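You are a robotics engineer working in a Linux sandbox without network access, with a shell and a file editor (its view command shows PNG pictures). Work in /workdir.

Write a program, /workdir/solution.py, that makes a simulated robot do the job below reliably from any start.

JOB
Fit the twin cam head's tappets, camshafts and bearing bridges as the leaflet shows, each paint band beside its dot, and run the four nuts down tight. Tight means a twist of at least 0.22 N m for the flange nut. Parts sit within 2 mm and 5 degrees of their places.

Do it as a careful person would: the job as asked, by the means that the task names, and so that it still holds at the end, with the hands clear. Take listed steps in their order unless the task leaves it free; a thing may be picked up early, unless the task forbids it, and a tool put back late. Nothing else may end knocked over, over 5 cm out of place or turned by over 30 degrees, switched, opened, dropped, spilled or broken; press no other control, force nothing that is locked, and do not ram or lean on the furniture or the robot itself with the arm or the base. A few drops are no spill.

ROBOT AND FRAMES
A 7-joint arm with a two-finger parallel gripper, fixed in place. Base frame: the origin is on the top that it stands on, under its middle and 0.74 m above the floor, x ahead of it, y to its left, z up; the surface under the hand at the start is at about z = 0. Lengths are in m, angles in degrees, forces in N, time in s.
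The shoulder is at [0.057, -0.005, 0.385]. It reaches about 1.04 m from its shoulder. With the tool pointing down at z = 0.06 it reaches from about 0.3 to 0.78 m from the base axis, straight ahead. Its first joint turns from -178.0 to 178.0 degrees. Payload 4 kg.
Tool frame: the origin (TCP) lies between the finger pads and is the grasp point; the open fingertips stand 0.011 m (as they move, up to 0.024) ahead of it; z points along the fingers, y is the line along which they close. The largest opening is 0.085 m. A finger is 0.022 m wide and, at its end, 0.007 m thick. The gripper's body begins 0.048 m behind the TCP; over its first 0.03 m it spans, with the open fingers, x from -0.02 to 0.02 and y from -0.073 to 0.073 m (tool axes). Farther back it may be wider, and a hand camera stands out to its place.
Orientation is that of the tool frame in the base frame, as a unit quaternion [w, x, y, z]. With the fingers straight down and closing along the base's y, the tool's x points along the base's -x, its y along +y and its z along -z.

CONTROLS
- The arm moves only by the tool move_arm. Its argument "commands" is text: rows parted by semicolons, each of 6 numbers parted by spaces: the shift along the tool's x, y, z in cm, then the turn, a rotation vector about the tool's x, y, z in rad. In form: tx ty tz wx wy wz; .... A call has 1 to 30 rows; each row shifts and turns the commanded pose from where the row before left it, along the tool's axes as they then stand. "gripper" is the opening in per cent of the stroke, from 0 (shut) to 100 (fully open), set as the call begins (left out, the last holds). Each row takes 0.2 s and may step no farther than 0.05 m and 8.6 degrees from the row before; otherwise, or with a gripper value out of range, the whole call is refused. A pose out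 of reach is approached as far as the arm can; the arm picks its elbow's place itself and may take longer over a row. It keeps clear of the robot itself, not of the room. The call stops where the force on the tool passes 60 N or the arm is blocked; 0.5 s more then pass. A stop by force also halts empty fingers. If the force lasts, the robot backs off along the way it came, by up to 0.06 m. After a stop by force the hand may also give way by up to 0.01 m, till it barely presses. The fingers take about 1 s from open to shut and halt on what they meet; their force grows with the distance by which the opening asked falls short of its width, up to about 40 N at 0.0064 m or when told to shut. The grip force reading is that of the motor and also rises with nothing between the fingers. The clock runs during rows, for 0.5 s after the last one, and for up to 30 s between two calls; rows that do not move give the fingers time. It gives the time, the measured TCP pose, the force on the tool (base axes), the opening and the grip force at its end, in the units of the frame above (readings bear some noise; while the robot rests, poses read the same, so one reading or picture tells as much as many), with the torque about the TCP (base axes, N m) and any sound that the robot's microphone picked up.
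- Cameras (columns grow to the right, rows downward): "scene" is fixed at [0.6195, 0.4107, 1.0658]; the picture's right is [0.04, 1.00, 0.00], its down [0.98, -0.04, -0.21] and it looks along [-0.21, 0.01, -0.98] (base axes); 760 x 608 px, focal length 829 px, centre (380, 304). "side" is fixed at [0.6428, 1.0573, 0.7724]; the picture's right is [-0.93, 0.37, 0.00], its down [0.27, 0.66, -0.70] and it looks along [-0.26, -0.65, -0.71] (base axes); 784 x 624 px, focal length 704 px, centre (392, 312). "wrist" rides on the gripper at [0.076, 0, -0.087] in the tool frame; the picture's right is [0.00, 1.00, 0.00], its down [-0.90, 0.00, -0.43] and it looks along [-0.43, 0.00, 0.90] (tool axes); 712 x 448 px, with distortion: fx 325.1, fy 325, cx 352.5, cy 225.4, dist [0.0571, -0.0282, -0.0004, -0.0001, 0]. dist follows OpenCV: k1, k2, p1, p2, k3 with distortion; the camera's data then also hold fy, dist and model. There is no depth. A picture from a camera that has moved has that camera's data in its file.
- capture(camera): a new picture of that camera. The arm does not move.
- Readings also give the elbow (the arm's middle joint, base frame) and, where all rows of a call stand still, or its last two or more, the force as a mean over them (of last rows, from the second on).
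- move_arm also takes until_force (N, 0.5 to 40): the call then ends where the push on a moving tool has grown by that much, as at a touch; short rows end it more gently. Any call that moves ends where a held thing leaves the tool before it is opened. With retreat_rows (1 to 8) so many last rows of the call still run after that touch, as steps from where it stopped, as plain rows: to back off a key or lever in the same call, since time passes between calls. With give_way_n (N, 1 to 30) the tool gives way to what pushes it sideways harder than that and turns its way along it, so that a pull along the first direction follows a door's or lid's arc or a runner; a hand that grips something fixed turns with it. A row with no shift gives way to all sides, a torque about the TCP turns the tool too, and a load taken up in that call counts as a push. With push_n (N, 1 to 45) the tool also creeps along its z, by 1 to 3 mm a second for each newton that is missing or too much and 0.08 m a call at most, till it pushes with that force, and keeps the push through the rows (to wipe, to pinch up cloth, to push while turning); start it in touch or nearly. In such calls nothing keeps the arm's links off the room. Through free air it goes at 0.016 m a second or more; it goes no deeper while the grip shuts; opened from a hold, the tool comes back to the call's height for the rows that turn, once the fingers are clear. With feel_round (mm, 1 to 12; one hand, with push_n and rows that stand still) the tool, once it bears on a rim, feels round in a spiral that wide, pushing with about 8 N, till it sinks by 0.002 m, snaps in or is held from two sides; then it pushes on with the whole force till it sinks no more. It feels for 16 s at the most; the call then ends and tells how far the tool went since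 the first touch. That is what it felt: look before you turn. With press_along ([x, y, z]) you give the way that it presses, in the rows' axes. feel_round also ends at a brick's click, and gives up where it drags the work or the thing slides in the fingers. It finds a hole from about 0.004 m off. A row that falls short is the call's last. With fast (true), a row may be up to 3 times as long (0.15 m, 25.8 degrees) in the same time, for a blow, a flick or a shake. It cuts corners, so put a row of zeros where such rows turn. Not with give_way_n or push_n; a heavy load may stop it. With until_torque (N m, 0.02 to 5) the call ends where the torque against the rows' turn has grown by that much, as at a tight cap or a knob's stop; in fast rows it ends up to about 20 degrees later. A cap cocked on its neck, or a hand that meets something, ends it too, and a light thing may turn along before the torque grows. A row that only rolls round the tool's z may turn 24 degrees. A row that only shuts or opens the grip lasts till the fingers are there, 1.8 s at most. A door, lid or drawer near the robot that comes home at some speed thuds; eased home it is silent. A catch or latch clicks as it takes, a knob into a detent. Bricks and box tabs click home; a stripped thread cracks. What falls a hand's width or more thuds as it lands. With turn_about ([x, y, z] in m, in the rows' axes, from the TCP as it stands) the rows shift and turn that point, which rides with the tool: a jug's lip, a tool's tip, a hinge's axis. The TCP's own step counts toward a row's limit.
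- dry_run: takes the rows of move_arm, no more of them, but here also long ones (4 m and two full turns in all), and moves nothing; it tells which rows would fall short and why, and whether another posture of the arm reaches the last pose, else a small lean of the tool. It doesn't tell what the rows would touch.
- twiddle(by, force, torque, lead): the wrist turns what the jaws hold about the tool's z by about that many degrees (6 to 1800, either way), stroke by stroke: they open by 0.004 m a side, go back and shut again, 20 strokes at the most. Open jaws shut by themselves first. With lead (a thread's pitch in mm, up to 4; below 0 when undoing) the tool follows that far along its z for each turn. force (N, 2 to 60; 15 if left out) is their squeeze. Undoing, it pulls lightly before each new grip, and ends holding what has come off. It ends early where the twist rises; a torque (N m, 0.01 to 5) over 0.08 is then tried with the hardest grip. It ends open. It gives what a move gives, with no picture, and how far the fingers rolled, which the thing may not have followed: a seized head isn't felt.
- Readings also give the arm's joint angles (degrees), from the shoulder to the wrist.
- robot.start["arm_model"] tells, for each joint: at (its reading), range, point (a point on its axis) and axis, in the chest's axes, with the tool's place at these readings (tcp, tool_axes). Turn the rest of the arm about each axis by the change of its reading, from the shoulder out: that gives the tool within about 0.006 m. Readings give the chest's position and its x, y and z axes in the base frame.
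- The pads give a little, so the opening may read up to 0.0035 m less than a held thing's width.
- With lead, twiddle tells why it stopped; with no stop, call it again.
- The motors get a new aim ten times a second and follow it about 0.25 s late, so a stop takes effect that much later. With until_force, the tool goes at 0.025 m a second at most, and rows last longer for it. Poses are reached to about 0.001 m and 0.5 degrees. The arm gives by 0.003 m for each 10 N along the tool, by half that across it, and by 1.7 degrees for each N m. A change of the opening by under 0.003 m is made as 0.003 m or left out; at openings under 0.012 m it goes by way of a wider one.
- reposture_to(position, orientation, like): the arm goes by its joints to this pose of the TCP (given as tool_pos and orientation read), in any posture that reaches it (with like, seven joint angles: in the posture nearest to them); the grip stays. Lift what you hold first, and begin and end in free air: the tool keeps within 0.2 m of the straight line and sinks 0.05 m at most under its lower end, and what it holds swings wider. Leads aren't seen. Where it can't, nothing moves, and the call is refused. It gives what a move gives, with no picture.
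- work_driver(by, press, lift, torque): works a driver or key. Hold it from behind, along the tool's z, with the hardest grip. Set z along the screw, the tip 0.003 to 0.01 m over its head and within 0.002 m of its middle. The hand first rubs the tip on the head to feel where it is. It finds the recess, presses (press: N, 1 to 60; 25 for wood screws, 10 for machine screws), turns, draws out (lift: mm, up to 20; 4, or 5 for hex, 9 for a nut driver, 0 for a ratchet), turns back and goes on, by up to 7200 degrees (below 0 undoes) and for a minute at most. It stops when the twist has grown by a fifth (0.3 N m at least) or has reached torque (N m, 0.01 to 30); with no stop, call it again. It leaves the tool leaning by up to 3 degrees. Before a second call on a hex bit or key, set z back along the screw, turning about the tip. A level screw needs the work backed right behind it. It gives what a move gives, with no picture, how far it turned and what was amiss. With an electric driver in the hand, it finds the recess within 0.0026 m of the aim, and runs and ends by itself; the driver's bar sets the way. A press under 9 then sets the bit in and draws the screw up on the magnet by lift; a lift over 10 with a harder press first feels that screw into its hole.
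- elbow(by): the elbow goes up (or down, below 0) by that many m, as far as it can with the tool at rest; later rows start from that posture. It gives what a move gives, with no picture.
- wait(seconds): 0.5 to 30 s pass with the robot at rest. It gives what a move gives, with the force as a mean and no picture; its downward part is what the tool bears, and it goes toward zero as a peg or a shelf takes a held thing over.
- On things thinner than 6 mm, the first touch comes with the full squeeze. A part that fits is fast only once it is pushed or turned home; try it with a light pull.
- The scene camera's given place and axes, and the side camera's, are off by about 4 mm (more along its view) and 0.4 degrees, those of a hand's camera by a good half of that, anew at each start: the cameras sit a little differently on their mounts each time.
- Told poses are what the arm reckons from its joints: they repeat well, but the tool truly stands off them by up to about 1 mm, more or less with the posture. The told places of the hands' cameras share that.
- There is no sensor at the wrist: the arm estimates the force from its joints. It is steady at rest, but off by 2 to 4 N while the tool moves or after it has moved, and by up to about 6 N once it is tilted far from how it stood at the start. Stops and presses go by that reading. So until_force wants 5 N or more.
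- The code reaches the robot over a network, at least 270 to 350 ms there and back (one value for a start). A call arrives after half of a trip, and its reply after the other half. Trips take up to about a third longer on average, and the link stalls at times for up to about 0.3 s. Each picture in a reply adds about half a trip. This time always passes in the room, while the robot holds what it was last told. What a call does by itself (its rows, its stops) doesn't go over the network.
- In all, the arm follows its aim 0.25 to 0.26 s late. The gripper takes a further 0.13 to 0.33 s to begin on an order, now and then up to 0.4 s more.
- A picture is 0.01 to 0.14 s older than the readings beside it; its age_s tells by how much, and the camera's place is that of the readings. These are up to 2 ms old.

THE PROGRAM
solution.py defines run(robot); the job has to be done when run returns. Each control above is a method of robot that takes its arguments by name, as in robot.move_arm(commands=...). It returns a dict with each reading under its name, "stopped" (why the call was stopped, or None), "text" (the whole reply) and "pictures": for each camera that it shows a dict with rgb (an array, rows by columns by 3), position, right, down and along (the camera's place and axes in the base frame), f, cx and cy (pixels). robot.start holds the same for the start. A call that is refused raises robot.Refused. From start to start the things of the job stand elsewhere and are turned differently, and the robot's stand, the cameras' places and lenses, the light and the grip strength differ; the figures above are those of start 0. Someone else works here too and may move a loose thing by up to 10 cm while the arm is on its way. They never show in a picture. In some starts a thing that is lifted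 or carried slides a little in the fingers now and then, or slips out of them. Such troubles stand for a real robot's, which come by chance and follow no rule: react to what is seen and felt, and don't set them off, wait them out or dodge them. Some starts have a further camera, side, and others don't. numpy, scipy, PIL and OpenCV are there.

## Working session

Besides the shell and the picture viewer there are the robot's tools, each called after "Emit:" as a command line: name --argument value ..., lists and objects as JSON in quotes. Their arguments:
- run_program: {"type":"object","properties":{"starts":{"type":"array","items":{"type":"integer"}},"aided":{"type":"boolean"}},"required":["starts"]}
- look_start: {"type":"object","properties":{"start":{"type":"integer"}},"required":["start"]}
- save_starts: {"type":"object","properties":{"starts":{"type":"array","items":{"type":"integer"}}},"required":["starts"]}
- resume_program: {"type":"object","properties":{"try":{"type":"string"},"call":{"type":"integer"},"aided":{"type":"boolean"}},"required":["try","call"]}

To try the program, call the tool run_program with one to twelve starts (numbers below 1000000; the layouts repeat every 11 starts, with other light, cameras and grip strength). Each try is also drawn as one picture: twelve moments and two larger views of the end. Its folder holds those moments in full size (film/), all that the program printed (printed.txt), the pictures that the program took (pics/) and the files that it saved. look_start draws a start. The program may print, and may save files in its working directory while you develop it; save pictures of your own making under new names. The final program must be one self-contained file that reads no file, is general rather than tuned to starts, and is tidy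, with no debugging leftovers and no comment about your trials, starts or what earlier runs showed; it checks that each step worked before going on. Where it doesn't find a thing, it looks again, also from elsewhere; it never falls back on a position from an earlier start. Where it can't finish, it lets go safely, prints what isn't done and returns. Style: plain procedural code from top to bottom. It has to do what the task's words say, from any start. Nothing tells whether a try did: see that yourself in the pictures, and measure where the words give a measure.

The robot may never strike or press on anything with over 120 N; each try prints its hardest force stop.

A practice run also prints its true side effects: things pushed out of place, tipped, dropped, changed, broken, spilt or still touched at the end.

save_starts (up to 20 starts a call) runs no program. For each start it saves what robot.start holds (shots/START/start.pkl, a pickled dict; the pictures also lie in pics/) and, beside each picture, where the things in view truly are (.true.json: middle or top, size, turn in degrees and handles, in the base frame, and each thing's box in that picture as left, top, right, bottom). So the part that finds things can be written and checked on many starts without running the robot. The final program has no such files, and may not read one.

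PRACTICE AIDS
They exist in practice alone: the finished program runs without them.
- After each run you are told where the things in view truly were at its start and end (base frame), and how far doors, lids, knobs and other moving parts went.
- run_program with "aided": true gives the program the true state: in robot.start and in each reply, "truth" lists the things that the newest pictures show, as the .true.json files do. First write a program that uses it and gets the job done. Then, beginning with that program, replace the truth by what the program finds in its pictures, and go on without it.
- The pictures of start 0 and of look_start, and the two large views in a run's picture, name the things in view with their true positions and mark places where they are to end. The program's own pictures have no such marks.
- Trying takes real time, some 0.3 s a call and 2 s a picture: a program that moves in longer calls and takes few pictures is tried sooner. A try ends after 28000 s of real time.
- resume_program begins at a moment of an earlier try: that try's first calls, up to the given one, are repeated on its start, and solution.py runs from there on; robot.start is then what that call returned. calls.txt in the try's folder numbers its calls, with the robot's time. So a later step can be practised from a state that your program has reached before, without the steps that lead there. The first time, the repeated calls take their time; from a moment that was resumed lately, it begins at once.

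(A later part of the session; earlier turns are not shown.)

```bash
cd /workdir && cat src/p2.py
```

```text
# ---------------------------------------------------------------- seeing

def told_pose(picture):
    u, _, v = np.linalg.svd(np.array([picture['right'], picture['down'], picture['along']], float).T)
    return vec(*picture['position']), u @ v


def camera_of(picture, on_hand):
    cam = SimpleNamespace(
        image=picture['rgb'].astype(np.float32), told=told_pose(picture),
        focus=vec(picture['f'], picture.get('fy', picture['f'])), centre=vec(picture['cx'], picture['cy']),
        dist=picture.get('dist', np.zeros(5)), on_hand=on_hand, tool=arm.pose)
    if on_hand:
        cam.image *= world.balance
        cam.image = masked(cam, finger_boxes(arm.pose, arm.gap), 0.0015)
    return cam


def snapshot(name='wrist'):
    """A new picture. The hand camera's told place is also the steadiest reading of the tool's pose."""
    picture = arm.robot.capture(camera=name)['pictures'][name]
    if name == 'wrist':
        pose = compose(told_pose(picture), inverse(arm.camera))
        arm.bias += 0.15 * (arm.pose[0] - pose[0])
        arm.pose = pose
        refine_aim()
    return camera_of(picture, name == 'wrist')


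def eye_of(cam):
    return compose(cam.told, world.mount) if cam.on_hand else cam.told


def project(cam, points):
    position, axes = eye_of(cam)
    local = (points - position) @ axes
    x, y = np.moveaxis(local[..., :2] / np.maximum(local[..., 2:], 0.005), -1, 0)
    k1, k2, p1, p2, k3 = cam.dist
    r = np.minimum(x * x + y * y, 2.0)
    gain = 1 + r * (k1 + r * (k2 + r * k3))
    bent = np.stack([x * gain + 2 * p1 * x * y + p2 * (r + 2 * x * x),
                     y * gain + 2 * p2 * x * y + p1 * (r + 2 * y * y)], -1)
    return np.clip(bent * cam.focus + cam.centre, -5000, 5000)


def masked(cam, boxes, margin=0.001):
    """The camera's image with NaN wherever it shows one of the boxes."""
    mask = np.zeros(cam.image.shape[:2], np.uint8)
    for pose, half in boxes:
        outline = project(cam, corners_of([(pose, half + margin)]))
        cv2.fillConvexPoly(mask, cv2.convexHull(outline.round().astype(np.int32)), 1)
    return np.where(mask[..., None] > 0, np.float32('nan'), cam.image)


def without(cam, boxes):
    return SimpleNamespace(**{**vars(cam), 'image': masked(cam, boxes)})


def sampled(image, pixels):
    grid = pixels.astype(np.float32).reshape(-1, pixels.shape[-2], 2)
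    values = cv2.remap(image, grid, None, cv2.INTER_LINEAR, borderMode=cv2.BORDER_CONSTANT, borderValue=(np.nan,) * 3)
    return values.reshape(*pixels.shape[:-1], -1)


def colours(cam, points):
    return sampled(cam.image, project(cam, points))


def tinge(rgb, name):
    """How far the colours lean towards the named one, whatever their brightness."""
    r, g, b = np.moveaxis(rgb, -1, 0)
    lead = {'blue': np.minimum(b - r, 2.5 * (b - g)), 'red': r - np.maximum(g, b), 'green': g - np.maximum(r, 0.85 * b),
            'yellow': np.minimum(r, 1.15 * g) - b, 'brass': 3 * np.clip(g - (r + b) / 2, 0, np.maximum(r - b, 0)),
            'grey': rgb.min(-1) - rgb.max(-1), 'black': 60 + 0 * r}[name]
    return lead / (r + g + b + 30)


def mean_colour(cam, points):
    values = colours(cam, points)
    values = values[np.isfinite(values[:, 0])]
    return np.median(values, 0) if len(values) > len(points) / 3 else np.full(3, np.nan)


# An outline is an array of rows: a point, its normal, its tangent, and the colour step that is
# expected along the normal (zeros where any step will do).
ANY, LIGHTER, BRASS = vec(0, 0, 0), vec(0.58, 0.58, 0.58), vec(0.85, 0.2, -0.5)
LESS = {'blue': vec(0.75, 0.1, -0.65), 'red': vec(-0.7, 0.55, 0.45)}


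def contour(points, normals, tangents, step=ANY):
    return np.stack(np.broadcast_arrays(points, normals, tangents, step), 1)


def circle(centre, radius, count, step=ANY):
    normals = around(0 * UP, 1.0, count)
    return contour(centre + radius * normals, normals, np.cross(UP, normals), step)


def segment(a, b, count, step=ANY):
    tangent = unit(b - a)
    return contour(np.linspace(a, b, count), np.cross(tangent, UP), tangent, step)


def band_colour(kind):
    return 'blue' if kind.startswith('inlet') else 'red'


def is_fitted(x, y):
    return any(norm(place[0][:2] - (x, y)) < 0.002 for _, place in world.fitted)


def head_outline(eye):
    """The head's holes, dots, stud ends and flanks as they show from eye, in the head's frame."""
    pieces = [circle(vec(x, 0, FACE), 0.009, 24, LIGHTER) for x in (-0.0545, 0.0545)]
    for side, colour, bore in ((1, 'blue', 0.01425), (-1, 'red', 0.0122)):
        y = side * CAM_LINE
        pieces.append(circle(vec(-0.012, side * 0.052, FACE), 0.0054, 24, LESS[colour]))
        pieces += [circle(vec(x, side * 0.052, FACE), 0.0044, 20, LIGHTER) for x in (-0.084, 0.084)]
        pieces += [circle(vec(x, y, TAPPET_TOP), bore - 0.0004, 24) if is_fitted(x, y)
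                   else circle(vec(x, y, FACE), bore, 24, LIGHTER) for x in BORES]
        pieces += [circle(vec(x, side * STUD_LINE, STUD_TOP), 0.0039, 16) for x in (-PEDESTAL, PEDESTAL)]
        if side * eye[1] < 0.035:
            pieces.append(segment(vec(-0.09, side * 0.0625, FACE), vec(0.09, side * 0.0625, FACE), 24))
    return np.vstack(pieces)


def camshaft_outline(kind, eye):
    """The shaft's flanks and the band's ends as they show from eye, in the shaft's frame."""
    along, paint = vec(1, 0, 0), LESS[band_colour(kind)]
    facing = unit(eye * [0, 1, 1])
    flank = np.cross(facing, along)
    bulge = 0.01 ** 2 / norm(eye[1:])
    pieces = []
    for side in (-1, 1):
        for a, b, radius in ((0, 0.012, 0.0101), (0.015, 0.026, 0.01), (0.044, 0.065, 0.01), (0.096, 0.11, 0.011)):
            xs = np.arange(a + 0.001, b, 0.002 if radius == 0.01 else 0.001)
            axis = np.outer(np.r_[-xs, xs], along)
            pieces.append(contour(axis + side * radius * flank + bulge * facing, side * flank, along))
        angles = np.linspace(-0.9, 0.9, 14)[:, None]
        radial = np.cos(angles) * facing + np.sin(angles) * flank
        pieces.append(contour(side * 0.013 * along + 0.01 * radial, side * along, np.cross(along, radial), paint))
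    return np.vstack(pieces)


def hidden(eye, points, boxes):
    """Which of the points have one of the boxes between them and the eye."""
    rays = eye - points
    blocked = np.zeros(len(points), bool)
    for (centre, axes), half in boxes:
        start, way = (points + 0.002 * unit(rays) - centre) @ axes, rays @ axes + 1e-12
        one, other = (-half - start) / way, (half - start) / way
        blocked |= np.maximum(np.minimum(one, other).max(1), 0) < np.minimum(np.maximum(one, other).min(1), 1)
    return blocked


def stands_out(view, points, face):
    """Where a face with this normal shows. Bright steel that mirrors the table looks like the table."""
    rays = unit(view.eye - points)
    facing = np.sum(face * rays, 1)
    return (facing > view.dull) | (facing > 0) & ((2 * facing[:, None] * face - rays) @ view.up > 0)


def creases(view, points, tangents, *faces):
    """The points of an edge at which one of the faces that meet there stands out."""
    across = np.cross(tangents, unit(view.eye - points))
    shown = np.any([stands_out(view, points, face) for face in faces], 0) if faces else True
    return contour(points, unit(across), tangents)[shown & (norm(across) > 0.3)]


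def straight(view, a, b, *faces):
    return creases(view, np.linspace(a, b, 4 + int(norm(b - a) / 0.002))[1:-1], unit(b - a), *faces)


def rim(view, centre, radius, face, outer=1):
    """The edge of a round end, or with outer = 0 that of a hole in it."""
    radial = around(0 * UP, 1.0, 8 + int(2200 * radius))
    return creases(view, centre + radius * radial, np.cross(UP, radial), face, outer * radial)


def drum(view, radius, top, bottom):
    radial = around(0 * UP, 1.0, 120)
    shown = stands_out(view, radius * radial + (top + bottom) / 2 * UP, radial)
    return [rim(view, top * UP, radius, UP), rim(view, bottom * UP, radius, -UP)] + [
        straight(view, flank + top * UP, flank + bottom * UP) for flank in radius * radial[shown != np.roll(shown, 1)]]


def bridge_edges(view):
    pieces = []
    for along in (EYE[0], -EYE[0]):
        for face, z in ((UP, 0 * UP), (-UP, -0.018 * UP)):
            pieces.append(rim(view, STUD_LINE * along + z, 0.0042, face, 0))
            for x in (0.056,) if face[2] > 0 else (0.056, 0.039, 0.017):
                ends = [x * along + z + side * 0.008 * EYE[1] for side in (-1, 1)]
                pieces.append(straight(view, *ends, face, along * (x > 0.05)))
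        for side in (EYE[1], -EYE[1]):
            bends = [x * along + 0.008 * side + z * UP for x, z in
                     ((0, 0), (0.056, 0), (0.056, -0.018), (0.039, -0.018), (0.017, -0.018), (0, -0.018))]
            pieces += [straight(view, *bends[k:k + 2], side, face) for k, face in ((0, UP), (1, along), (2, -UP), (4, -UP))]
            radial = around(0 * UP, 1.0, 32)[1:16][:, [0, 2, 1]]
            arch = CAM_LINE * along + 0.008 * side - 0.018 * UP + 0.011 * radial
            pieces.append(creases(view, arch, np.cross(side, radial), side, -radial))
    return pieces


def nut_edges(view):
    corners, flats = around(0 * UP, 0.0075, 6), around(0 * UP, 1.0, 12)[1::2]
    hexagon = [rim(view, 0 * UP, 0.0042, UP, 0)]
    for k in range(6):
        a, b, foot = corners[k - 1], corners[k], -0.0066 * UP
        hexagon += [straight(view, a, b, UP, flats[k - 1]), straight(view, a + foot, b + foot, flats[k - 1]),
                    straight(view, b, b + foot, flats[k - 1], flats[k])]
    flange = [rim(view, -0.0068 * UP, 0.0087, UP), rim(view, -NUT_HEIGHT * UP, 0.0087, -UP),
              rim(view, -NUT_HEIGHT * UP, 0.0042, -UP, 0)]
    pieces = []
    for rows, z, radius in ((np.vstack(hexagon), -0.0074, 0.009), (np.vstack(flange), -0.001, 0.0071)):
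        share = (z - rows[:, 0, 2]) / (view.eye[2] - rows[:, 0, 2])
        crossing = rows[:, 0] + share[:, None] * (view.eye - rows[:, 0])
        pieces.append(rows[(share < 0) | (norm(crossing[:, :2]) > radius)])
    return pieces


def lobe_edges(view):
    flank = np.cross(unit(view.eye * [0, 1, 1]), EYE[0])
    ridges = [x * EYE[0] + way * max(0.015, 0.008 + 0.014 * np.sign(x) * way[1]) for x in BORES for way in (flank, -flank)]
    return [straight(view, ridge - 0.006 * EYE[0], ridge + 0.006 * EYE[0]) for ridge in ridges]


def whole_outline(kind, eye, up):
    """A part's edges as they show from eye, however it lies; eye and up are given in its own frame."""
    shape = PARTS[kind].shape
    view = SimpleNamespace(eye=eye, up=up, dull={'exhaust tappet': 0.25, 'nut': 0.5}.get(kind, 1.0))
    if shape == 'tappet':
        return np.vstack(drum(view, PARTS[kind].width / 2 - 0.0001, 0, -0.024))
    if shape == 'bridge':
        return np.vstack(bridge_edges(view))
    if shape == 'camshaft':
        return np.vstack([camshaft_outline(kind, eye)] + lobe_edges(view))
    return np.vstack(nut_edges(view))


def outline_of(kind, pose, cam, whole=False):
    """The edges that the camera should see on a thing at this pose, in the base frame.

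    Of an upright part these are only the plainest, unless the whole outline is asked for.
    """
    shape = 'head' if kind == 'head' else PARTS[kind].shape
    eye = compose(inverse(pose), eye_of(cam))[0]
    if whole:
        rows = whole_outline(kind, eye, pose[1][2])
    elif shape == 'head':
        rows = head_outline(eye)
        boxes = deck_boxes(ORIGIN) + held_boxes(compose(inverse(pose), cam.tool))
        rows = rows[~hidden(eye, rows[:, 0], boxes)]
    elif shape == 'tappet':
        rows = circle(0 * UP, PARTS[kind].width / 2 - 0.0002, 48)
    elif shape == 'nut':
        corners, flange = around(0 * UP, 0.0075, 6), circle(-0.007 * UP, 0.0087, 36, -BRASS)
        rows = np.vstack([circle(0 * UP, 0.0042, 24, BRASS), flange[(flange[:, 1] @ unit(eye) > -0.1) & (pose[0][2] < 0.03)]] + [
            segment(0.85 * a + 0.15 * b, 0.15 * a + 0.85 * b, 6) for a, b in zip(corners, np.roll(corners, -1, 0))])
    elif shape == 'bridge':
        rows = np.vstack([piece for side in (-1, 1) for piece in (
            circle(vec(side * STUD_LINE, 0, 0), 0.0042, 24),
            segment(side * vec(-0.05, -0.008, 0), side * vec(0.05, -0.008, 0), 30))])
    else:
        rows = camshaft_outline(kind, eye)
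    rows[:, :3] = rows[:, :3] @ pose[1].T
    rows[:, 0] += pose[0]
    return rows


def find_edges(cam, rows, span):
    """Search along each normal for its edge.

    Returns the points whose search lay in view, how far off their edges are (in pixels, NaN where
    there is none), and by how many pixels a shift of the point along each axis would move the edge.
    """
    points, normals, tangents, steps = np.moveaxis(rows, 1, 0)
    rays = points - eye_of(cam)[0]
    across = unit(np.cross(tangents, rays))
    slope = np.sum(across * normals, 1)
    lever = across * (np.sign(slope) * cam.focus[0] / norm(rays))[:, None]
    offsets = np.linspace(-span, span, 21)
    pixels = np.abs(slope) * cam.focus[0] / norm(rays)
    values = colours(cam, points[:, None] + normals[:, None] * offsets[:, None])
    seen = np.isfinite(values).all((1, 2)) & (np.abs(slope) > 0.3)
    if not seen.any():
        return points[seen], np.zeros(0), lever[seen]
    values, steps, pixels = values[seen], steps[seen], pixels[seen]
    spacing = pixels * span / 10
    change = gaussian_filter1d(values, max(0.7 / np.median(spacing), 0.7), axis=1, order=1, mode='nearest')
    strength = np.where(norm(steps)[:, None] > 0, np.sum(change * steps[:, None], 2), norm(change))
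    best = np.argmax(strength * (1 - 0.4 * (offsets / span) ** 2), 1)
    index = np.clip(best, 1, 19)
    before, peak, after = (strength[np.arange(len(index)), index + k] for k in (-1, 0, 1))
    place = index - 10 + np.clip(0.5 * (before - after) / np.minimum(before - 2 * peak + after, -1e-6), -2, 2)
    found = (best > 1) & (best < 19) & (peak / spacing > 4)
    return points[seen], np.where(found, place * spacing, np.nan), lever[seen]


def robust_solve(matrix, misses, limit, prior, offset):
    """Least squares with Tukey's weights; prior and offset hold the unknowns near their first guess."""
    matrix, misses = matrix[np.isfinite(misses)], misses[np.isfinite(misses)]
    step = np.zeros(len(prior))
    for width in limit * vec(3, 2, 1.4, 1, 1):
        weights = np.maximum(1 - ((misses - matrix @ step) / width) ** 2, 0) ** 2
        normal = matrix.T @ (matrix * weights[:, None]) + np.diag(prior ** -2.0)
        step = np.linalg.solve(normal, matrix.T @ (weights * misses) - offset / prior ** 2)
    return step, np.linalg.inv(normal)


def freedom(x=0.0, y=0.0, z=0.0, roll=0.0, pitch=0.0, yaw=0.0):
    return np.maximum(vec(x, y, z, roll, pitch, yaw), 1e-7)


FLAT = freedom(x=0.01, y=0.01, yaw=0.1)


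def fit(kind, pose, cams, free=FLAT, spans=(0.004, 0.002, 0.0012), frame=None, whole=False):
    """Pull a thing's outline onto the edges in the pictures, as far as free allows along frame's axes."""
    frame = pose[1] if frame is None else frame
< truncated lines 323-388 >
...1, 0] - places[0, 0, 0]
    field = np.nan_to_num(edge_field(flat))
    steps = np.arange(-int(radius / cell) - 3, int(radius / cell) + 4)
    grid = steps + 1j * steps[:, None]
    ring = np.exp(-0.5 * ((np.abs(grid) - radius / cell) / 0.7) ** 2)
    kernel = ring * np.exp(2j * np.angle(grid)) / ring.sum()
    score = sum(cv2.filter2D(side(field).astype(np.float32), -1, side(kernel)) for side in (np.real, np.imag))
    return [places[index] for index in peaks(score, least, radius / cell / 2, most)]


def edge_match(kind, pose, cam, width=0.0009):
    """How well the picture's colour steps line up with the outline at this pose, from 0 to 1."""
    points, normals, tangents, _ = np.moveaxis(outline_of(kind, pose, cam), 1, 0)
    a, b, c, d = colours(cam, points + width * np.stack([normals, -normals, tangents, -tangents]))
    across, along = norm(a - b), norm(c - d)
    scores = np.maximum(across - along, 0) / (across + 15)
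    return np.nansum(scores) / max(np.isfinite(scores).sum(), 24)


def head_in(cam, centre, half):
    """The head's pose from its two dots and its holes, or None."""
    flat, places = plan_view(cam, vec(*centre[:2], FACE), half, 0.001 if half < 0.35 else 0.002)
    best = None
    reds = paint_spots(flat, places, 'red', 0.0055, 0.03, 30)
    for blue in paint_spots(flat, places, 'blue', 0.0055, 0.03, 40):
        for red in reds:
            if abs(norm(blue - red) - 0.104) < 0.008:
                axes = spin(heading(blue - red) - np.pi / 2)
                pose = (blue + red) / 2 - axes @ vec(-0.012, 0, FACE), axes
                found = fit('head', pose, [cam], freedom(x=0.01, y=0.01, z=0.008, yaw=0.1), (0.005, 0.004, 0.003, 0.002))
                if found.count > 50 and found.match > 0.4 and (best is None or found.count > best.count):
                    best = found
    return best and at_height(best.pose, 0)


def tray_in(flats, places, colour):
    """The floor of the tray of this colour as a box, from plan views of the table, or None."""
    cell = places[0, 1, 0] - places[0, 0, 0]
    mask = np.any([tinge(flat, colour) > (0.14 if colour == 'blue' else 0.07) for flat in flats], 0)
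    mask &= norm(places - SHOULDER * [1, 1, 0]) < 0.98
    mask = cv2.morphologyEx(mask.astype(np.uint8), cv2.MORPH_CLOSE, np.ones((9, 9), np.uint8))
    best, floor = 0.012, None
    for patch in cv2.findContours(mask, cv2.RETR_EXTERNAL, cv2.CHAIN_APPROX_SIMPLE)[0]:
        middle, sides, angle = cv2.minAreaRect(patch)
        area, (x, y) = cv2.contourArea(patch) * cell ** 2, vec(*sides) * cell / 2
        if area > best and max(x, y) < 0.165 and min(x, y) > 0.045:
            pose = vec(*places[0, 0, :2] + cell * vec(*middle), 0), spin(angle * DEG)
            best, floor = area, box(pose, (-x, x), (-y, y), (0, TRAY_FLOOR))
    return floor


def opened(mask, cells):
    """The mask without what is narrower than so many cells."""
    return cv2.morphologyEx(mask.astype(np.uint8), cv2.MORPH_OPEN, np.ones((cells, cells), np.uint8)) > 0


def bare_in(flats, places):
    """Where plan views show the table's top, whose colour is the commonest round the head."""
    hues = np.array([flat / (flat.sum(2, keepdims=True) + 1) for flat in flats])
    samples = hues[:, norm(places - world.head[0]) < 0.2][:, ::5].reshape(-1, 3)
    samples = samples[np.isfinite(samples[:, 0])]
    table = max(samples[::10], key=lambda hue: np.sum(norm(samples - hue) < 0.03))
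    bare = [cv2.medianBlur((norm(hue - table) < 0.055).astype(np.uint8), 3) for hue in hues]
    return np.any([opened(mask, 5) for mask in bare], 0)


def depth_in(mask, cell):
    """How far each cell lies from the edge of the mask."""
    return cell * cv2.distanceTransform(np.pad(mask, 1).astype(np.uint8), cv2.DIST_L2, 5)[1:-1, 1:-1]


def guesses_in(cam, kind, centre, half):
    """Rough poses at which the picture may show a part of this kind."""
    part = PARTS[kind]
    cell = np.clip(0.8 * norm(eye_of(cam)[0] - centre) / cam.focus[0], 0.0005, 0.001)
    proud = 0.008 * UP * (part.shape == 'camshaft')
    flat, places = plan_view(cam, centre + proud, half, cell)
    if part.shape == 'tappet':
        return [(p, EYE) for p in round_spots(flat, places, part.width / 2, 0.35, 14)]
    if part.shape == 'bridge':
        holes = round_spots(flat, places, 0.0043, 0.35, 24)
        return [((a + b) / 2, spin(heading(a - b))) for k, a in enumerate(holes) for b in holes[:k]
                if abs(norm(a - b) - 2 * STUD_LINE) < 0.005]
    if part.shape == 'nut':
        spots = [p for p in round_spots(flat, places, 0.0043, 0.25, 24)
                 if tinge(mean_colour(cam, around(p, 0.0055)), 'yellow') > 0.03]
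        yaws = np.arange(0, 60, 6) * DEG
    else:
        spots = [p - proud for p in paint_spots(flat, places, band_colour(kind), 0.012, 0.08, 4)]
        yaws = np.arange(0, 180, 2) * DEG
    return [max(((p, spin(yaw)) for yaw in yaws), key=lambda pose: edge_match(kind, pose, cam)) for p in spots]


def looks_like(kind, pose, cam):
    """Whether the colours at this pose are those of the part."""
    shape = PARTS[kind].shape
    if shape == 'nut':
        return tinge(mean_colour(cam, around(pose[0], 0.0056)), 'yellow') > 0.02
    if shape == 'camshaft':
        band, bare = (mean_colour(cam, pose[0] + 0.009 * UP + np.outer(xs, pose[1][:, 0]))
                      for xs in (np.linspace(-0.01, 0.01, 9), vec(-24, -21, -18, 18, 21, 24) / 1000))
        return tinge(band, band_colour(kind)) > 0.12 > tinge(bare, band_colour(kind))
    top = mean_colour(cam, around(pose[0], 0.005 if shape == 'bridge' else 0.008))
    grey = tinge(top, 'blue') < (0.17 if kind == 'exhaust tappet' else 0.08) and tinge(top, 'green') < 0.08 and tinge(top, 'yellow') < 0.1
    return grey and (kind == 'exhaust tappet' or top.mean() > 70)


def convincing(thing, cam):
    least = 0.33 if PARTS[thing.kind].shape == 'camshaft' else 0.52
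    return thing.count > 24 and thing.share > 0.65 and thing.match > least and looks_like(thing.kind, thing.pose, cam)


def sprocket_first(pose, cam):
    """The camshaft's pose with x towards its black sprocket, or None if its ends do not tell."""
    disc = vec(0.124, 0, 0) + around(0 * UP, 0.018, 24)[:, [2, 0, 1]]
    poses = [spun(pose, yaw) for yaw in (0, np.pi)]
    paint = mean_colour(cam, around(pose[0] + 0.009 * UP, 0.004)).max()
    shades = [mean_colour(cam, p + disc[disc[:, 2] > 0] @ axes.T).max() / paint for p, axes in poses]
    one, other = np.nan_to_num(shades, nan=0.27)
    return poses[int(other < one)] if min(one, other) < min(0.75 * max(one, other), 0.271) else None


def parts_in(cam, kind, centre, half):
    """The parts of this kind that lie within half of centre, at its height."""
    found = [fit(kind, pose, [cam], spans=(0.005, 0.003, 0.002, 0.0015))
             for pose in guesses_in(cam, kind, centre, half)]
    kept = []
    for thing in sorted(found, key=lambda thing: -thing.match):
        if convincing(thing, cam) and all(norm(thing.pose[0] - other.pose[0]) > 0.014 for other in kept):
            if PARTS[kind].shape == 'camshaft':
                thing.pose = sprocket_first(thing.pose, cam)
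            if thing.pose:
                kept.append(thing)
    return kept


def driver_in(cam, centre, half):
    """Boxes around the red handle of the nut driver, which stands tall among the parts."""
    flat, places = plan_view(cam, vec(*centre[:2], 0.1), half, 0.002)
    mask = (tinge(flat, 'red') > 0.2).astype(np.uint8)
    boxes = []
    for patch in cv2.findContours(mask, cv2.RETR_EXTERNAL, cv2.CHAIN_APPROX_SIMPLE)[0]:
        (column, row), sides, angle = cv2.minAreaRect(patch)
        if 0.045 < max(sides) * 0.002 < 0.12 and min(sides) * 0.002 > 0.008:
            pose = places[0, 0] + 0.002 * vec(column, row, 0), spin((angle + 90 * (sides[1] > sides[0])) * DEG)
            boxes += [box(pose, (-0.05, 0.05), (-0.011, 0.011), (-0.015, 0.01)),
                      box(pose, (-0.013, 0.013), (-0.013, 0.013), (-0.1, -0.065))]
    return boxes


HUES = {'inlet tappet': ('grey', -0.11), 'exhaust tappet': ('black', 0.36), 'inlet camshaft': ('blue', 0.14),
        'exhaust camshaft': ('red', 0.14), 'bridge': ('grey', -0.11), 'nut': ('brass', 0.06)}


def likeness(kind, rgb):
    """From -1 to 1, how much the colours are those of the part."""
    name, least = HUES[kind]
    return np.tanh((tinge(rgb, name) - least) / 0.04)


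def core_of(kind):
    """Points inside a part, which have its colour from wherever they are seen."""
    shape = PARTS[kind].shape
    if shape == 'tappet':
        return np.vstack([around(z * UP, 0.007, 6) for z in (-0.002, -0.012, -0.022)])
    if shape == 'nut':
        return np.vstack([around(-0.001 * UP, 0.0058, 12), around(-0.007 * UP, 0.007, 12)])
    if shape == 'bridge':
        return np.linspace(-0.052, 0.052, 19)[:, None] * EYE[0] - 0.005 * UP
    return grid_of((0.01, 0.006, 0.006), (0.01, 0.006, 0.006))


def ranked(kind, poses, cams, shifts, whole=False):
    """Each pose moved by that of the shifts at which it suits the pictures' edges and colours best, best first."""
    maps = [(edge_field(cam.image)[..., None].view(np.float32), likeness(kind, cam.image)) for cam in cams]
    small, level = PARTS[kind].shape in ('tappet', 'nut'), level_at(middle_of(kind, poses[0]))
    results = []
    for pose in poses:
        moves = shifts(pose) if callable(shifts) else shifts
        total, count = np.zeros((2, 2, len(moves)))
        for cam, (field, like) in zip(cams, maps):
            rows = outline_of(kind, pose, cam, whole)
            if not len(rows):
                continue
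            offsets = (project(cam, pose[0] + moves) - project(cam, pose[0]))[:, None].astype(np.float32)
            pixels = project(cam, rows[:, 0])
            way = (project(cam, rows[:, 0] + 0.0005 * rows[:, 2]) - pixels) @ [1, 1j]
            edges = sampled(field, pixels.astype(np.float32) + offsets).view(np.complex64)[..., 0]
            edges = -(edges * (way.conj() / way).astype(np.complex64)).real
            hues = sampled(like, project(cam, pose[0] + core_of(kind) @ pose[1].T) + offsets)[..., 0]
            for k, values in enumerate((edges, hues)):
                total[k] += np.nan_to_num(values).mean(1)
                count[k] += np.isfinite(values).mean(1)
        edges, hues = total / (count + 0.1 * len(cams))
        score = edges + 0.4 * hues
        if whole:
            over = lowest_of(kind, pose) + moves[:, 2] - small * level
            score = score + 40 * np.minimum(over + 0.002, 0) - small * np.clip(12 * (over - 0.002), 0, 0.08)
        best = np.argmax(score)
        results.append(SimpleNamespace(score=score[best], edges=edges[best], hue=hues[best],
                                       pose=(pose[0] + moves[best], pose[1])))
    return sorted(results, key=lambda result: -result.score)


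def attitudes(kind):
    """The ways in which a part of this kind may come to lie, as far as its outline tells them apart."""
    shape = PARTS[kind].shape
    if shape in ('tappet', 'nut'):
        tilts, turns = ((0, 25, 50, 75, 100, 125, 150, 180), (0, 20, 40)) if shape == 'nut' else ((0, 25, 45, 65, 90), (0,))
        return [spin(yaw) @ turned([0, tilt, 0]) @ spin(turn * DEG) for tilt in vec(*tilts) * DEG for turn in turns
                for yaw in np.linspace(0, 2 * np.pi, 1 + int(23 * np.sin(tilt)), endpoint=False)]
    return [spin(yaw) @ turned([0, pitch, 0]) @ turned([roll, 0, 0]) for yaw in np.arange(0, 180, 4) * DEG
            for pitch in vec(-28, -14, 0, 14, 28) * DEG for roll in np.arange(0, 360, 90 if shape == 'bridge' else 360) * DEG]


def pulled_in(kind, pose, cams):
    """The pose at which the part's whole outline lies on the edges near it."""
    shape = PARTS[kind].shape
    free = freedom(0.005, 0.005, 0.005, 0.2 * (shape != 'camshaft'), 0.2, 0.2 * (shape != 'tappet'))
    spans = (0.002, 0.0015, 0.0012) if shape == 'nut' else (0.004, 0.003, 0.002, 0.002, 0.0015, 0.0012)
    return fit(kind, pose, cams, free, spans, whole=True).pose


def lying_at(kind, spot, cams, turns, reach=0.012):
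    """The likeliest pose of a part whose middle is near the spot, with one of these turns or nearly."""
    poses = [(spot - middle_of(kind, (0 * UP, axes)), axes) for axes in turns]
    shifts = grid_of((max(reach, 0.03 * (kind == 'bridge')), reach, 0.009), (0.002, 0.002, 0.003))
    rough = ranked(kind, poses, cams, lambda pose: shifts @ spin(heading(pose[1][:, 0])).T, True)
    shifts = grid_of((0.0015, 0.0015, 0.002), (0.0005, 0.0005, 0.001))
    poses = [guess.pose for guess in ranked(kind, [guess.pose for guess in rough[:30]], cams, shifts, True)[:8]]
    return ranked(kind, poses + [pulled_in(kind, pose, cams) for pose in poses], cams, np.zeros((1, 3)), True)[0]


def patches_of(kind, cams, centre, heights):
    """Places round centre, at these heights, at which all the pictures show a patch of the part's colour."""
    size = 2.0 if kind == 'nut' else 3.0
    found = []
    for z in heights:
        views = [plan_view(cam, vec(*centre[:2], z), 0.26, 0.002) for cam in cams]
        likes = np.array([likeness(kind, flat) for flat, _ in views])
        like = np.nansum(likes + 1, 0) / (2 * np.isfinite(likes).sum(0) + 0.1)
        score = cv2.GaussianBlur(like, None, size) - 0.8 * cv2.GaussianBlur(like, None, 4 * size)
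        found += [(score[index], views[0][1][index]) for index in peaks(score, 0.2, 6, 60)]
    return sorted(found, key=lambda patch: -patch[0])


def hollowness(kind, pose, cams):
    """How much the tappet's lower end, rather than its top, looks like the mouth of a cup."""
    total = 0.0
    for cam in cams:
        eye = compose(inverse(pose), eye_of(cam))[0]
        for z, sign in ((0.0, -1), (-PARTS[kind].height, 1)):
            facing = -sign * unit(eye - z * UP)[2]
            disc = np.vstack([around(z * UP, share * PARTS[kind].width, 24) for share in (0.1, 0.2, 0.3, 0.38)])
            shades = colours(cam, pose[0] + disc @ pose[1].T).mean(1)
            if facing > 0.25 and np.isfinite(shades).mean() > 0.7:
                total += sign * facing * (np.nanstd(shades) / (np.nanmean(shades) + 30) - 0.06)
    return total


def right_way_round(kind, pose, cams):
    """Settle what an outline leaves open: which end of a tappet is its top, and how a camshaft is turned."""
    shape = PARTS[kind].shape
    if shape == 'tappet' and hollowness(kind, pose, cams) < 0:
        return compose(pose, (-PARTS[kind].height * UP, turned([np.pi, 0, 0])))
    if shape == 'camshaft':
        ends = [end for end in (sprocket_first(pose, cam) for cam in cams) if end]
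        way = sum(end[1][:, 0] for end in ends) if ends else 0 * UP
        if norm(way) < 0.5:
            return None
        level = spin(heading(way)) @ turned([0, -np.arcsin(unit(way)[2]), 0])
        rolls = [(pose[0], level @ turned([roll, 0, 0])) for roll in np.arange(0, 360, 4) * DEG]
        return ranked(kind, rolls, cams, np.zeros((1, 3)), True)[0].pose
    return pose
```

```bash
cd /workdir && sed -n 318,392p src/p2.py
```

```text
def fit(kind, pose, cams, free=FLAT, spans=(0.004, 0.002, 0.0012), frame=None, whole=False):
    """Pull a thing's outline onto the edges in the pictures, as far as free allows along frame's axes."""
    frame = pose[1] if frame is None else frame
    total = np.zeros(6)
    for span in spans:
        found = [find_edges(cam, outline_of(kind, pose, cam, whole), span) for cam in cams]
        points, misses, levers = (np.concatenate(column) for column in zip(*found))
        matrix = np.c_[levers @ frame, np.cross(points - pose[0], levers) @ frame]
        step, spread = robust_solve(matrix, misses, max(600 * span, 1.2), free, total)
        pose = pose[0] + frame @ step[:3], turned(frame @ step[3:]) @ pose[1]
        total += step
    agree = np.abs(np.nan_to_num(misses, nan=9) - matrix @ step) < 1.0
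    return SimpleNamespace(kind=kind, pose=pose, shift=total, spread=np.sqrt(np.diag(spread)), count=agree.sum(),
                           share=agree.sum() / max(len(agree), 1), match=edge_match(kind, pose, cams[-1]), stray=False)


def calibrate(head, cams):
    """Refine the hand camera's mounting and the head's pose together, from views turned differently."""
    prior = np.r_[0.01, 0.01, 0.1, 0.003, 0.003, 0.007, [0.4 * DEG] * 3]
    total = np.zeros(9)
    for span in (0.007, 0.005, 0.003, 0.002, 0.0015, 0.0012):
        rows, misses = [], []
        for cam in cams:
            points, miss, levers = find_edges(cam, outline_of('head', head, cam), span)
            eye, axes = eye_of(cam)
            rows.append(np.c_[levers[:, :2], np.cross(points - head[0], levers)[:, 2],
                              -levers @ axes, -np.cross(points - eye, levers) @ axes])
            misses.append(miss)
        step, _ = robust_solve(np.vstack(rows), np.concatenate(misses), max(900 * span, 1.2), prior, total)
        head = head[0] + vec(*step[:2], 0), head[1] @ spin(step[2])
        world.mount = compose(world.mount, (step[3:6], turned(step[6:])))
        total += step
    return head


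def plan_view(cam, centre, half, cell):
    """The picture as it would look from straight above the level of centre, and each cell's place."""
    steps = np.arange(-half, half, cell)
    places = centre + np.stack(np.meshgrid(steps, steps, [0.0]), -1)[:, :, 0]
    return colours(cam, places), places


def peaks(score, least, apart, most):
    """Indices of the highest local maxima of a score map."""
    score = np.nan_to_num(score).astype(np.float32)
    size = 2 * int(apart) + 1
    rows, columns = np.nonzero((score >= cv2.dilate(score, np.ones((size, size), np.uint8))) & (score > least))
    order = np.argsort(-score[rows, columns])[:most]
    return list(zip(rows[order], columns[order]))


def paint_spots(flat, places, colour, radius, least, most=10):
    """The middles of patches of this colour and size that stand out from what is around them."""
    cell = places[0, 1, 0] - places[0, 0, 0]
    amount = np.nan_to_num(tinge(flat, colour)).astype(np.float32)
    score = cv2.GaussianBlur(amount, None, 0.55 * radius / cell) - cv2.GaussianBlur(amount, None, 1.6 * radius / cell)
    return [places[index] for index in peaks(score, least, radius / cell, most)]


def edge_field(image):
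    """Each pixel's direction of change as a complex number of twice its angle, of size 1 at a clear edge."""
    smooth = cv2.GaussianBlur(image, None, 0.8)
    slope = (cv2.Sobel(smooth, -1, 1, 0) + 1j * cv2.Sobel(smooth, -1, 0, 1)) / 8
    return ((slope ** 2).sum(2) / ((np.abs(slope) ** 2).sum(2) + 3.0 ** 2)).astype(np.complex64)


def round_spots(flat, places, radius, least, most):
    """The middles of circles of this radius, from the directions of the edges around them."""
    cell = places[0, 1, 0] - places[0, 0, 0]
    field = np.nan_to_num(edge_field(flat))
    steps = np.arange(-int(radius / cell) - 3, int(radius / cell) + 4)
    grid = steps + 1j * steps[:, None]
    ring = np.exp(-0.5 * ((np.abs(grid) - radius / cell) / 0.7) ** 2)
```

```bash
cd /workdir && sed -n 1,420p src/p3.py
```

```text
# ---------------------------------------------------------------- finding things

def viewpoint(target, distance, roll, sight=15 * DEG):
    """A pose in reach from which the hand camera sees the target at this angle to the fingers."""
    for lean in sorted(np.arange(-24, 60, 4) * DEG, key=abs):
        axes = attitude(heading(target - SHOULDER) + roll, lean * vec(np.cos(roll), -np.sin(roll)))
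        pose = target - axes @ (CAMERA + distance * vec(-np.sin(sight), 0, np.cos(sight))), axes
        if in_reach(pose) and in_reach(aloft(pose)):
            break
    return drawn_in(pose)


def look_at(target, distance, roll=None):
    if roll is None:
        roll = np.clip(wrist_roll(), -140 * DEG, 140 * DEG)
    travel(aloft(viewpoint(target, distance, roll)))
    return snapshot()


def head_spots():
    """Where to look for the head, and from how far: high enough to clear the easel where it is a guess."""
    if world.head:
        yield world.head[0], 0.28
    seen = head_in(snapshot('scene'), vec(0.3, 0.2, 0), 0.65)
    if seen:
        yield seen[0], 0.28
    travel(at_height(arm.aim, 0.37))
    for angle in (40, 0, 80, -40):
        yield 0.45 * spin(angle * DEG)[:, 0], 0.42


def find_head():
    """Look for the head where it was, then where the fixed camera has it, then everywhere."""
    for spot, distance in head_spots():
        for roll in (None, 0.0):
            cam = look_at(vec(*spot[:2], FACE), distance, roll)
            seen = head_in(cam, spot, 0.8 * distance)
            if seen:
                world.head = seen
                return True
    return False


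def track_head(cam):
    """Update the head's pose from a picture. Tells whether it showed about where it was."""
    for free, spans in ((freedom(x=0.0004, y=0.0004, yaw=0.1 * DEG), (0.002, 0.0015, 0.0012)),
                        (FLAT, (0.005, 0.003, 0.002, 0.0012))):
        seen = fit('head', world.head, [cam], free, spans)
        if seen.count > 35 and seen.share > 0.6:
            world.head = seen.pose
            return True
    return False


def learn_camera():
    """Measure how the hand camera sits on its mount, and its colour cast, from three views of the head."""
    for _ in range(3):
        if not find_head():
            return False
        first = 1 if wrist_roll() > 0 else -1
        cams = [look_at(world.head[0] + FACE * UP, 0.21, first * roll * DEG) for roll in (120, 0, -120)]
        mount = world.mount
        world.head = calibrate(world.head, cams)
        checks = [fit('head', world.head, [cam]) for cam in cams]
        if all(check.share > 0.65 and norm(check.shift[:3]) < 0.001 for check in checks):
            metal = np.nanmean([mean_colour(cam, around(world.head[0] + FACE * UP, 0.012)) for cam in cams], 0)
            world.balance = (metal.mean() / metal).astype(np.float32)
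            return True
        world.mount = mount
    return False


def in_plain_view(cam, point):
    return np.isfinite(colours(cam, around(point, 0.018))).all()


def row_ends():
    """Two points along the row in which the trays and the head stand."""
    aside = 0.3 * unit(np.cross(world.head[0], UP))
    return (list(world.trays.values()) + [world.head[0] + aside, world.head[0] - aside])[:2]


def rolls_at(spot):
    """The wrist's two rolls that lay the picture's long side along the row, nearest first."""
    yaw = heading(np.subtract(*row_ends())) - heading(spot - SHOULDER)
    rolls = [np.clip(wrap(yaw + side * np.pi / 2), -150 * DEG, 150 * DEG) for side in (-1, 1)]
    return sorted(rolls, key=lambda roll: abs(roll - wrist_roll()))


def survey(spot, kinds, roll):
    """Look down on a spot and note the upright parts and the driver around it. Returns the picture."""
    whole = look_at(vec(*spot[:2], 0.02), 0.33, roll)
    cam = without(whole, head_boxes())
    found = [thing for kind in kinds for thing in parts_in(cam, kind, vec(*spot[:2], PARTS[kind].rest), 0.2)]
    world.loose = found + [
        old for old in world.loose
        if not (old.kind in kinds and np.abs(old.pose[0] - spot)[:2].max() < 0.17 and in_plain_view(cam, old.pose[0]))
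        and all(norm(old.pose[0] - new.pose[0]) > 0.014 for new in found)]
    world.driver = driver_in(cam, spot, 0.22) or world.driver
    for thing in found:
        world.homes.setdefault(thing.kind, thing.pose)
    return whole


def loose(kind):
    return [thing for thing in world.loose if thing.kind == kind]


def forget(thing):
    world.loose = [other for other in world.loose if other is not thing]


def loose_boxes():
    return [part for thing in world.loose for part in part_boxes(thing.kind, thing.pose)] + world.driver


def find_trays():
    flat, places = plan_view(snapshot('scene'), vec(0.3, 0.15, TRAY_FLOOR), 0.8, 0.004)
    for colour in ('green', 'blue'):
        floor = tray_in([flat], places, colour)
        if floor:
            world.trays[colour] = floor[0][0]


def survey_trays():
    for colour, spot in world.trays.items():
        survey(spot, [kind for kind, part in PARTS.items() if part.tray == colour], rolls_at(spot)[0])


# ---------------------------------------------------------------- finding a part that has strayed

def map_table(cams):
    """Note the table's free room, the trays, and the easel, which slopes up on the robot's side of the row."""
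    flats, (places, *_) = zip(*[plan_view(without(cam, head_boxes()), world.head[0], 0.6, CELL) for cam in cams])
    bare, (one, other) = bare_in(flats, places), row_ends()
    across = unit(np.cross(other - one, UP))
    behind = (places - one) @ across * -np.sign(one @ across) > 0.11
    easel = opened(behind & ~opened(bare, 9), 15)
    slope = places + np.minimum(depth_in(easel, CELL) / 0.55, 0.26)[..., None] * UP
    world.easel = slope[::2, ::2][easel[::2, ::2]]
    world.pans = [pan for pan in (tray_in(flats, places, colour) for colour in ('green', 'blue')) if pan]
    world.places, world.room = places, depth_in(bare, CELL)


def on_easel(spot):
    return ((norm((world.easel - spot)[:, :2]) < 0.01) & (world.easel[:, 2] > 0.04)).any()


def suspects(kind, cams, centre):
    """Where the pictures seem to show a stray part of this kind, likeliest first."""
    shape, head = PARTS[kind].shape, world.head
    fitted = [part for other, place in world.fitted if other == kind for part in part_boxes(kind, compose(head, place))]
    cams = [without(cam, loose_boxes() + fitted * (shape != 'tappet')) for cam in cams]
    turns = [axes for axes in attitudes(kind) if shape == 'camshaft' or np.abs(axes[2]).max() > 0.98]
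    if shape == 'camshaft':
        areas = [(cams, np.arange(0.03, 0.14, 0.015), (False, True))]
    else:
        areas = [([without(cam, head_boxes()) for cam in cams], [0.012], [False]),
                 (cams, [0.074] if shape == 'tappet' else [0.07, 0.09, 0.11], [True])]
    guesses = []
    for views, heights, on_head in areas:
        spots = []
        for _, spot in patches_of(kind, views, centre, heights):
            if (level_at(spot) > TRAY_RIM) in on_head and not on_easel(spot) and all(norm(spot - s) > 0.03 for s in spots):
                spots.append(spot)
        guesses += [lying_at(kind, spot, views, turns) for spot in spots[:8]]
    if HUES[kind][0] == 'grey' and all(guess.score < 0.8 for guess in guesses):
        tiles = grid_of((0.1, 0.04, 0), (0.05, 0.04, 1)) + (0.074 if shape == 'tappet' else 0.11) * UP
        guesses += [lying_at(kind, head[0] + head[1] @ tile, cams, turns, 0.026) for tile in tiles]
    guesses = sorted(guesses, key=lambda guess: 0.3 * norm((guess.pose[0] - centre)[:2]) - guess.score)
    return [middle_of(kind, guess.pose) for guess in guesses[:3] if guess.score > 0.35]


def close_views(kind, spot):
    """Pictures of a spot from four sides, each from as near as there is room for."""
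    boxes, cams = loose_boxes() + head_boxes(), []
    points = np.vstack([surface_points(boxes), world.easel])
    ring = around(spot + 0.004 * UP, 0.005, 6)
    distances = (0.16, 0.19, 0.22, 0.26) if PARTS[kind].shape in ('tappet', 'nut') else (0.25, 0.3)
    set_jaws(STROKE)
    for roll in vec(135, 45, -45, -135) * (DEG if wrist_roll() > 0 else -DEG):
        for tool in (viewpoint(spot, distance, roll, sight * DEG) for sight in (32, 15) for distance in distances):
            seen = not hidden(compose(tool, arm.camera)[0], spot[None] + 0.004 * UP, boxes)[0]
            if seen and clearance(tool, STROKE, points) > 0.015:
                if travel(aloft(tool)) and not move(tool, until_force=12):
                    cam = snapshot()
                    cams.append(without(cam, [part for part in boxes if hidden(eye_of(cam)[0], ring, [part]).any()]))
                break
    return cams


def stances_of(kind):
    """The attitudes in which a part can rest, each with the number of quarter turns that it then still needs."""
    shape = PARTS[kind].shape
    if shape == 'camshaft':
        return [(abs(roll) / 60, turned([roll * DEG, 0, 0])) for roll in range(-180, 180, 10)]
    side = 100 if shape == 'nut' else 90
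    turns = [(0, (0, 0, 0)), (1, (0, side, 0)), (1, (0, -side, 0)), (2, (0, 180, 0))]
    turns += [(2, (90, 0, 0)), (2, (-90, 0, 0))] * (shape == 'bridge')
    return [(rank, turned(vec(*turn) * DEG)) for rank, turn in turns]


def at_rest(kind, pose):
    """The pose set flat on what is under the part, if it nearly is; of a round part that leans, with y level."""
    shape, middle, axes = PARTS[kind].shape, middle_of(kind, pose), pose[1]
    if shape in ('tappet', 'nut') and abs(axes[2, 2]) < np.cos(15 * DEG):
        axes = spin(heading(axes[:, 2])) @ turned([0, tilt_of(axes), 0])
    for _, stance in stances_of(kind) * (shape != 'camshaft'):
        off = np.cross(axes @ stance[2], UP)
        if axes[2] @ stance[2] > np.cos((6 if shape == 'bridge' else 15) * DEG):
            flat = turned(unit(off) * np.arcsin(norm(off))) @ axes
            flat = middle - middle_of(kind, (0 * UP, flat)), flat
            over = lowest_of(kind, flat) - level_at(middle)
            if abs(over) < 0.003:
                return raised(flat, -over)
    return pose[0], axes


def inspect(kind, spot, expected=None):
    """Look at a stray part from close by and note how it lies. Tells whether there is one."""
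    cams = close_views(kind, spot)
    if len(cams) < 2:
        return False
    best = lying_at(kind, spot, cams, attitudes(kind))
    if expected:
        again = lying_at(kind, spot, cams, [expected[1]])
        best = again if again.score > best.score - 0.04 else best
    pose = right_way_round(kind, best.pose, cams)
    if best.edges < 0.35 or best.hue < 0 or pose is None:
        return False
    world.loose.append(SimpleNamespace(kind=kind, pose=at_rest(kind, pose), stray=True))
    return True


def find_part(kind, near, wanted):
    """Search till a further part of this kind turns up: round where one was last, then along the whole row."""
    if not find_head():
        return
    find_trays()
    middle, known = world.head[0], loose(kind)
    overviews = [look_at(middle, 0.44, roll) for roll in rolls_at(middle)]
    spots = [middle + share * (end - middle) for end in row_ends() for share in (0.3, 1.0)]
    for spot in [near] + sorted(spots, key=lambda spot: norm(spot - near)):
        cams = [survey(spot, PARTS, roll) for roll in rolls_at(spot)]
        map_table(overviews + cams)
        fresh = [thing for thing in loose(kind) if all(norm(thing.pose[0] - old.pose[0]) > 0.014 for old in known)]
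        for thing in fresh:
            forget(thing)
        found = [inspect(kind, middle_of(kind, thing.pose)) for thing in fresh if not on_easel(thing.pose[0])]
        if any(found) or len(loose(kind)) >= wanted or any(inspect(kind, place) for place in suspects(kind, cams, spot)):
            return


# ---------------------------------------------------------------- planning

def opening(kind):
    return PARTS[kind].width + PARTS[kind].play


def grips_of(kind):
    """Poses of the tool in an upright part's own frame, each with the price of its lean."""
    part = PARTS[kind]
    shaft = part.shape == 'camshaft'
    for pitch in np.arange(-24, 25, 3) * DEG:
        for roll in np.arange(-36, 37, 3) * DEG if shaft else [0.0]:
            for side in (0, np.pi) if shaft else [0.0]:
                corner = (0.004 if kind == 'nut' else 0.011) * abs(np.sin(pitch)) + 0.017 * abs(np.sin(roll))
                axes = attitude(side, (pitch, 0))
                depth = (part.bite - corner) / np.cos(roll)
                position = vec(0.008 * shaft, 0, -depth) - tip_length(part.width) * axes[:, 2]
                rolled = turned([roll, 0, 0])
                yield (rolled @ position, rolled @ axes), 14 * np.hypot(pitch, roll)


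def turns_of(pose, count):
    return [spun(pose, k * 2 * np.pi / count) for k in range(count)]


def workable(tool):
    return in_reach(tool) and in_reach(aloft(tool)) and abs(roll_of(tool)) < 160 * DEG


def room_at(tool, gap, points):
    return min(clearance(raised(tool, up), gap, points) for up in (0, 0.012, 0.025))


def reachable(tool):
    return feasible(aloft(tool), raised(tool, -0.005))


def balks_at(tool):
    """How often the hand has come to grief in about this pose."""
    return sum(norm(tool[0] - other[0]) < 0.012 and np.trace(tool[1].T @ other[1]) > 2.8 for other in world.balked)


def clutter_round(thing):
    points = surface_points(loose_boxes() + head_boxes())
    return np.vstack([points, world.easel]) if thing.stray else points


def upright(thing):
    axes = thing.pose[1]
    return abs(axes[2, 0]) < 3 * DEG and tilt_of(axes) < (25 if PARTS[thing.kind].shape == 'camshaft' else 3) * DEG


def plan_for(thing, place):
    """The cheapest way to take an upright thing and set it at the place on the head, or None."""
    kind, width = thing.kind, PARTS[thing.kind].width
    clutter, deck = clutter_round(thing), surface_points(deck_boxes(world.head))
    fingers, floor = corners_of(finger_boxes(ORIGIN, width)), level_at(thing.pose[0]) + 0.001
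    symmetry = {'tappet': 24, 'nut': 6, 'bridge': 2, 'camshaft': 1}[PARTS[kind].shape]
    places = turns_of(place, 24 if kind == 'nut' else symmetry)
    options, now = [], wrist_roll()
    for grip, price in grips_of(kind):
        takes = [(pose, compose(pose, grip)) for pose in turns_of(thing.pose, symmetry)]
        takes = [(pose, tool, roll_of(tool), price + 15 * balks_at(tool)) for pose, tool in takes
                 if workable(tool) and tool[0][2] + min(fingers @ tool[1][2]) > floor]
        puts = [(pose, raised(compose(world.head, compose(pose, grip)), PARTS[kind].short)) for pose in places if takes]
        for put, tool in puts:
            if workable(tool):
                view = max(put[0][:2] @ (tool[1][:, 0] @ world.head[1])[:2], 0.0)
                roll = roll_of(tool)
                options += [(cost + 25 * view + 0.5 * (abs(first - now) + abs(roll - first)),
                             grip, take, take_tool, put, tool) for take, take_tool, first, cost in takes]
    rooms, refused = {}, set()
    for least in (0.004, 0.002, 0.0005):
        for _, grip, take, take_tool, put, put_tool in sorted(options, key=lambda option: option[0]):
            ends = put_tool, take_tool
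            for tool, gap, points in zip(ends, (width + RELEASE, opening(kind)), (deck, clutter)):
                if id(tool) not in rooms:
                    rooms[id(tool)] = room_at(tool, gap, points)
            if any(rooms[id(tool)] < least or id(tool) in refused for tool in ends):
                continue
            refused.update(id(tool) for tool in ends if not reachable(tool))
            if not any(id(tool) in refused for tool in ends):
                return SimpleNamespace(grip=grip, take=take, put=put)
    return None


def clasps_of(thing):
    """Where the jaws may close on a part as it lies: its pose, a frame in it whose y they close along, and the width."""
    part, across = PARTS[thing.kind], turned([90 * DEG, 0, 0])
    middle = middle_of(thing.kind, ORIGIN)
    if part.shape == 'camshaft':
        return [(thing.pose, (vec(0.008, 0, 0), turned([roll * DEG, 0, 0])), part.width) for roll in range(0, 180, 10)]
    if part.shape == 'bridge':
        clasps = [(thing.pose, (middle + vec(x, 0, 0), axes), width) for x in (0, -0.046, 0.046)
                  for axes, width in ((EYE, part.width), (across, part.height))]
    else:
        point, width = (-0.0074 * UP, FLANGE) if part.shape == 'nut' else (middle, part.width)
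        clasps = [(pose, (point, EYE), width) for pose in turns_of(thing.pose, 12)[:6]]
        clasps.append((thing.pose, (middle, across), part.height))
    return [(pose, frame, width) for pose, frame, width in clasps if abs(pose[1][2] @ frame[1][:, 1]) < 0.35]


def may_lean(ups):
    """Whether the hand may be held with each of these upward directions in its own frame; the camera is on its x side."""
    x, y, z = np.moveaxis(ups, -1, 0)
    return (z < -np.cos(52 * DEG)) & (x > -np.sin(42 * DEG)) & (np.abs(y) < np.sin(42 * DEG))


def turning_grips(thing):
    """Ways to take a part as it lies and let it go in another attitude, or so near to one that it tips into it."""
    kind, shape = thing.kind, PARTS[thing.kind].shape
    tipping = {'tappet': {0: 20, 1: 20}, 'nut': {0: 40, 1: 10}}.get(shape, {})
    ends = [(rank, miss * DEG, stance @ turned([0, miss * DEG, 0])) for rank, stance in stances_of(kind)
            for miss in range(-40, 41, 10) if abs(miss) <= tipping.get(rank, 0)]
    prices, ups, soles = map(np.array, zip(*[(25 * rank + 10 * abs(miss), axes[2], lowest_of(kind, (0 * UP, axes)))
                                             for rank, miss, axes in ends]))
    floor = max(lowest_of(kind, thing.pose), 0) + 0.0012
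    for pose, clasp, width in clasps_of(thing):
        hand = corners_of(hand_boxes(ORIGIN, width))
        for axes in (clasp[1] @ attitude(side, (pitch * DEG, 0)) for side in (0, np.pi) for pitch in range(-180, 180, 10)):
            leans = tilt_of(-pose[1] @ axes) + np.arccos(np.clip(-ups @ axes[:, 2], -1, 1))
            for along, depth in PAD_SPOTS if may_lean(pose[1][2] @ axes) else []:
                grip = clasp[0] - axes @ vec(along, 0, tip_length(width) - depth), axes
                tool, corners = compose(pose, grip), grip[0] + hand @ axes.T
                drops = np.maximum(soles + 0.001 - (corners @ ups.T).min(0), 0)
                costs = prices + 3 * leans + 1000 * drops + 200 * abs(along) + 0.02 / depth + 15 * balks_at(tool)
                fits = may_lean(ups @ axes) & (drops < (0.007 if tipping else 0.0005))
                if pose[0][2] + min(corners @ pose[1][2]) > floor:
                    for k in sorted(np.flatnonzero(fits), key=costs.__getitem__)[:3]:
                        yield SimpleNamespace(price=costs[k], pose=pose, grip=grip, tool=tool, width=width, rank=ends[k][0],
                                              miss=ends[k][1], stance=((drops[k] - soles[k]) * UP, ends[k][2]))


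def free_spots(near):
    """Places on the bare table, those first that leave the hand most room to lean either way."""
    places, room = world.places[::5, ::5].reshape(-1, 3), world.room[::5, ::5].ravel()
    merit = (np.minimum(room, 0.06) + 0.3 * np.minimum(norm(places - world.head[0]), 0.22)
             - 0.3 * np.abs(norm(places - SHOULDER * [1, 1, 0]) - 0.45) - 0.06 * norm(places - near))
    return [places[k] for k in np.argsort(-merit) if room[k] > 0.028][:24]


def on_bare_table(points):
    columns, rows = ((points - world.places[0, 0])[:, :2] / CELL).round().astype(int).T
    return (np.take(world.room, rows * len(world.room) + columns, mode='clip') > 0.012).all()


def can_go_on(kind, pose, points):
    """Whether the hand could lean over a part that rests like this as its next quarter turn needs."""
    x, _, z = pose[1].T
    side = x if abs(z[2]) > 0.7 or kind == 'bridge' and abs(x[2]) < 0.7 else z
    tools = [attitude(heading(way * side), (-way * 45 * DEG, 0)) for way in (-1, 1)]
    tools = [(middle_of(kind, pose) - 0.018 * axes[:, 2], axes) for axes in tools]
    return any(workable(tool) and room_at(tool, opening(kind), points) > 0.006 and reachable(tool) for tool in tools)


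def rest_for(kind, option, points):
    """Where to set down a part that is gripped and turned as the option says: a camshaft on its cradles, or None."""
    shaft = PARTS[kind].shape == 'camshaft'
    if shaft:
        rests = [(world.homes[kind][0], world.homes[kind][1] @ option.stance[1])] if kind in world.homes else []
    else:
        stance = option.stance[0] - middle_of(kind, (0 * UP, option.stance[1])) * [1, 1, 0], option.stance[1]
        rests = [compose(frame, stance) for spot in free_spots(option.pose[0]) for frame in turns_of((spot, EYE), 12)]
    for rest in rests:
        tool = compose(rest, option.grip)
```

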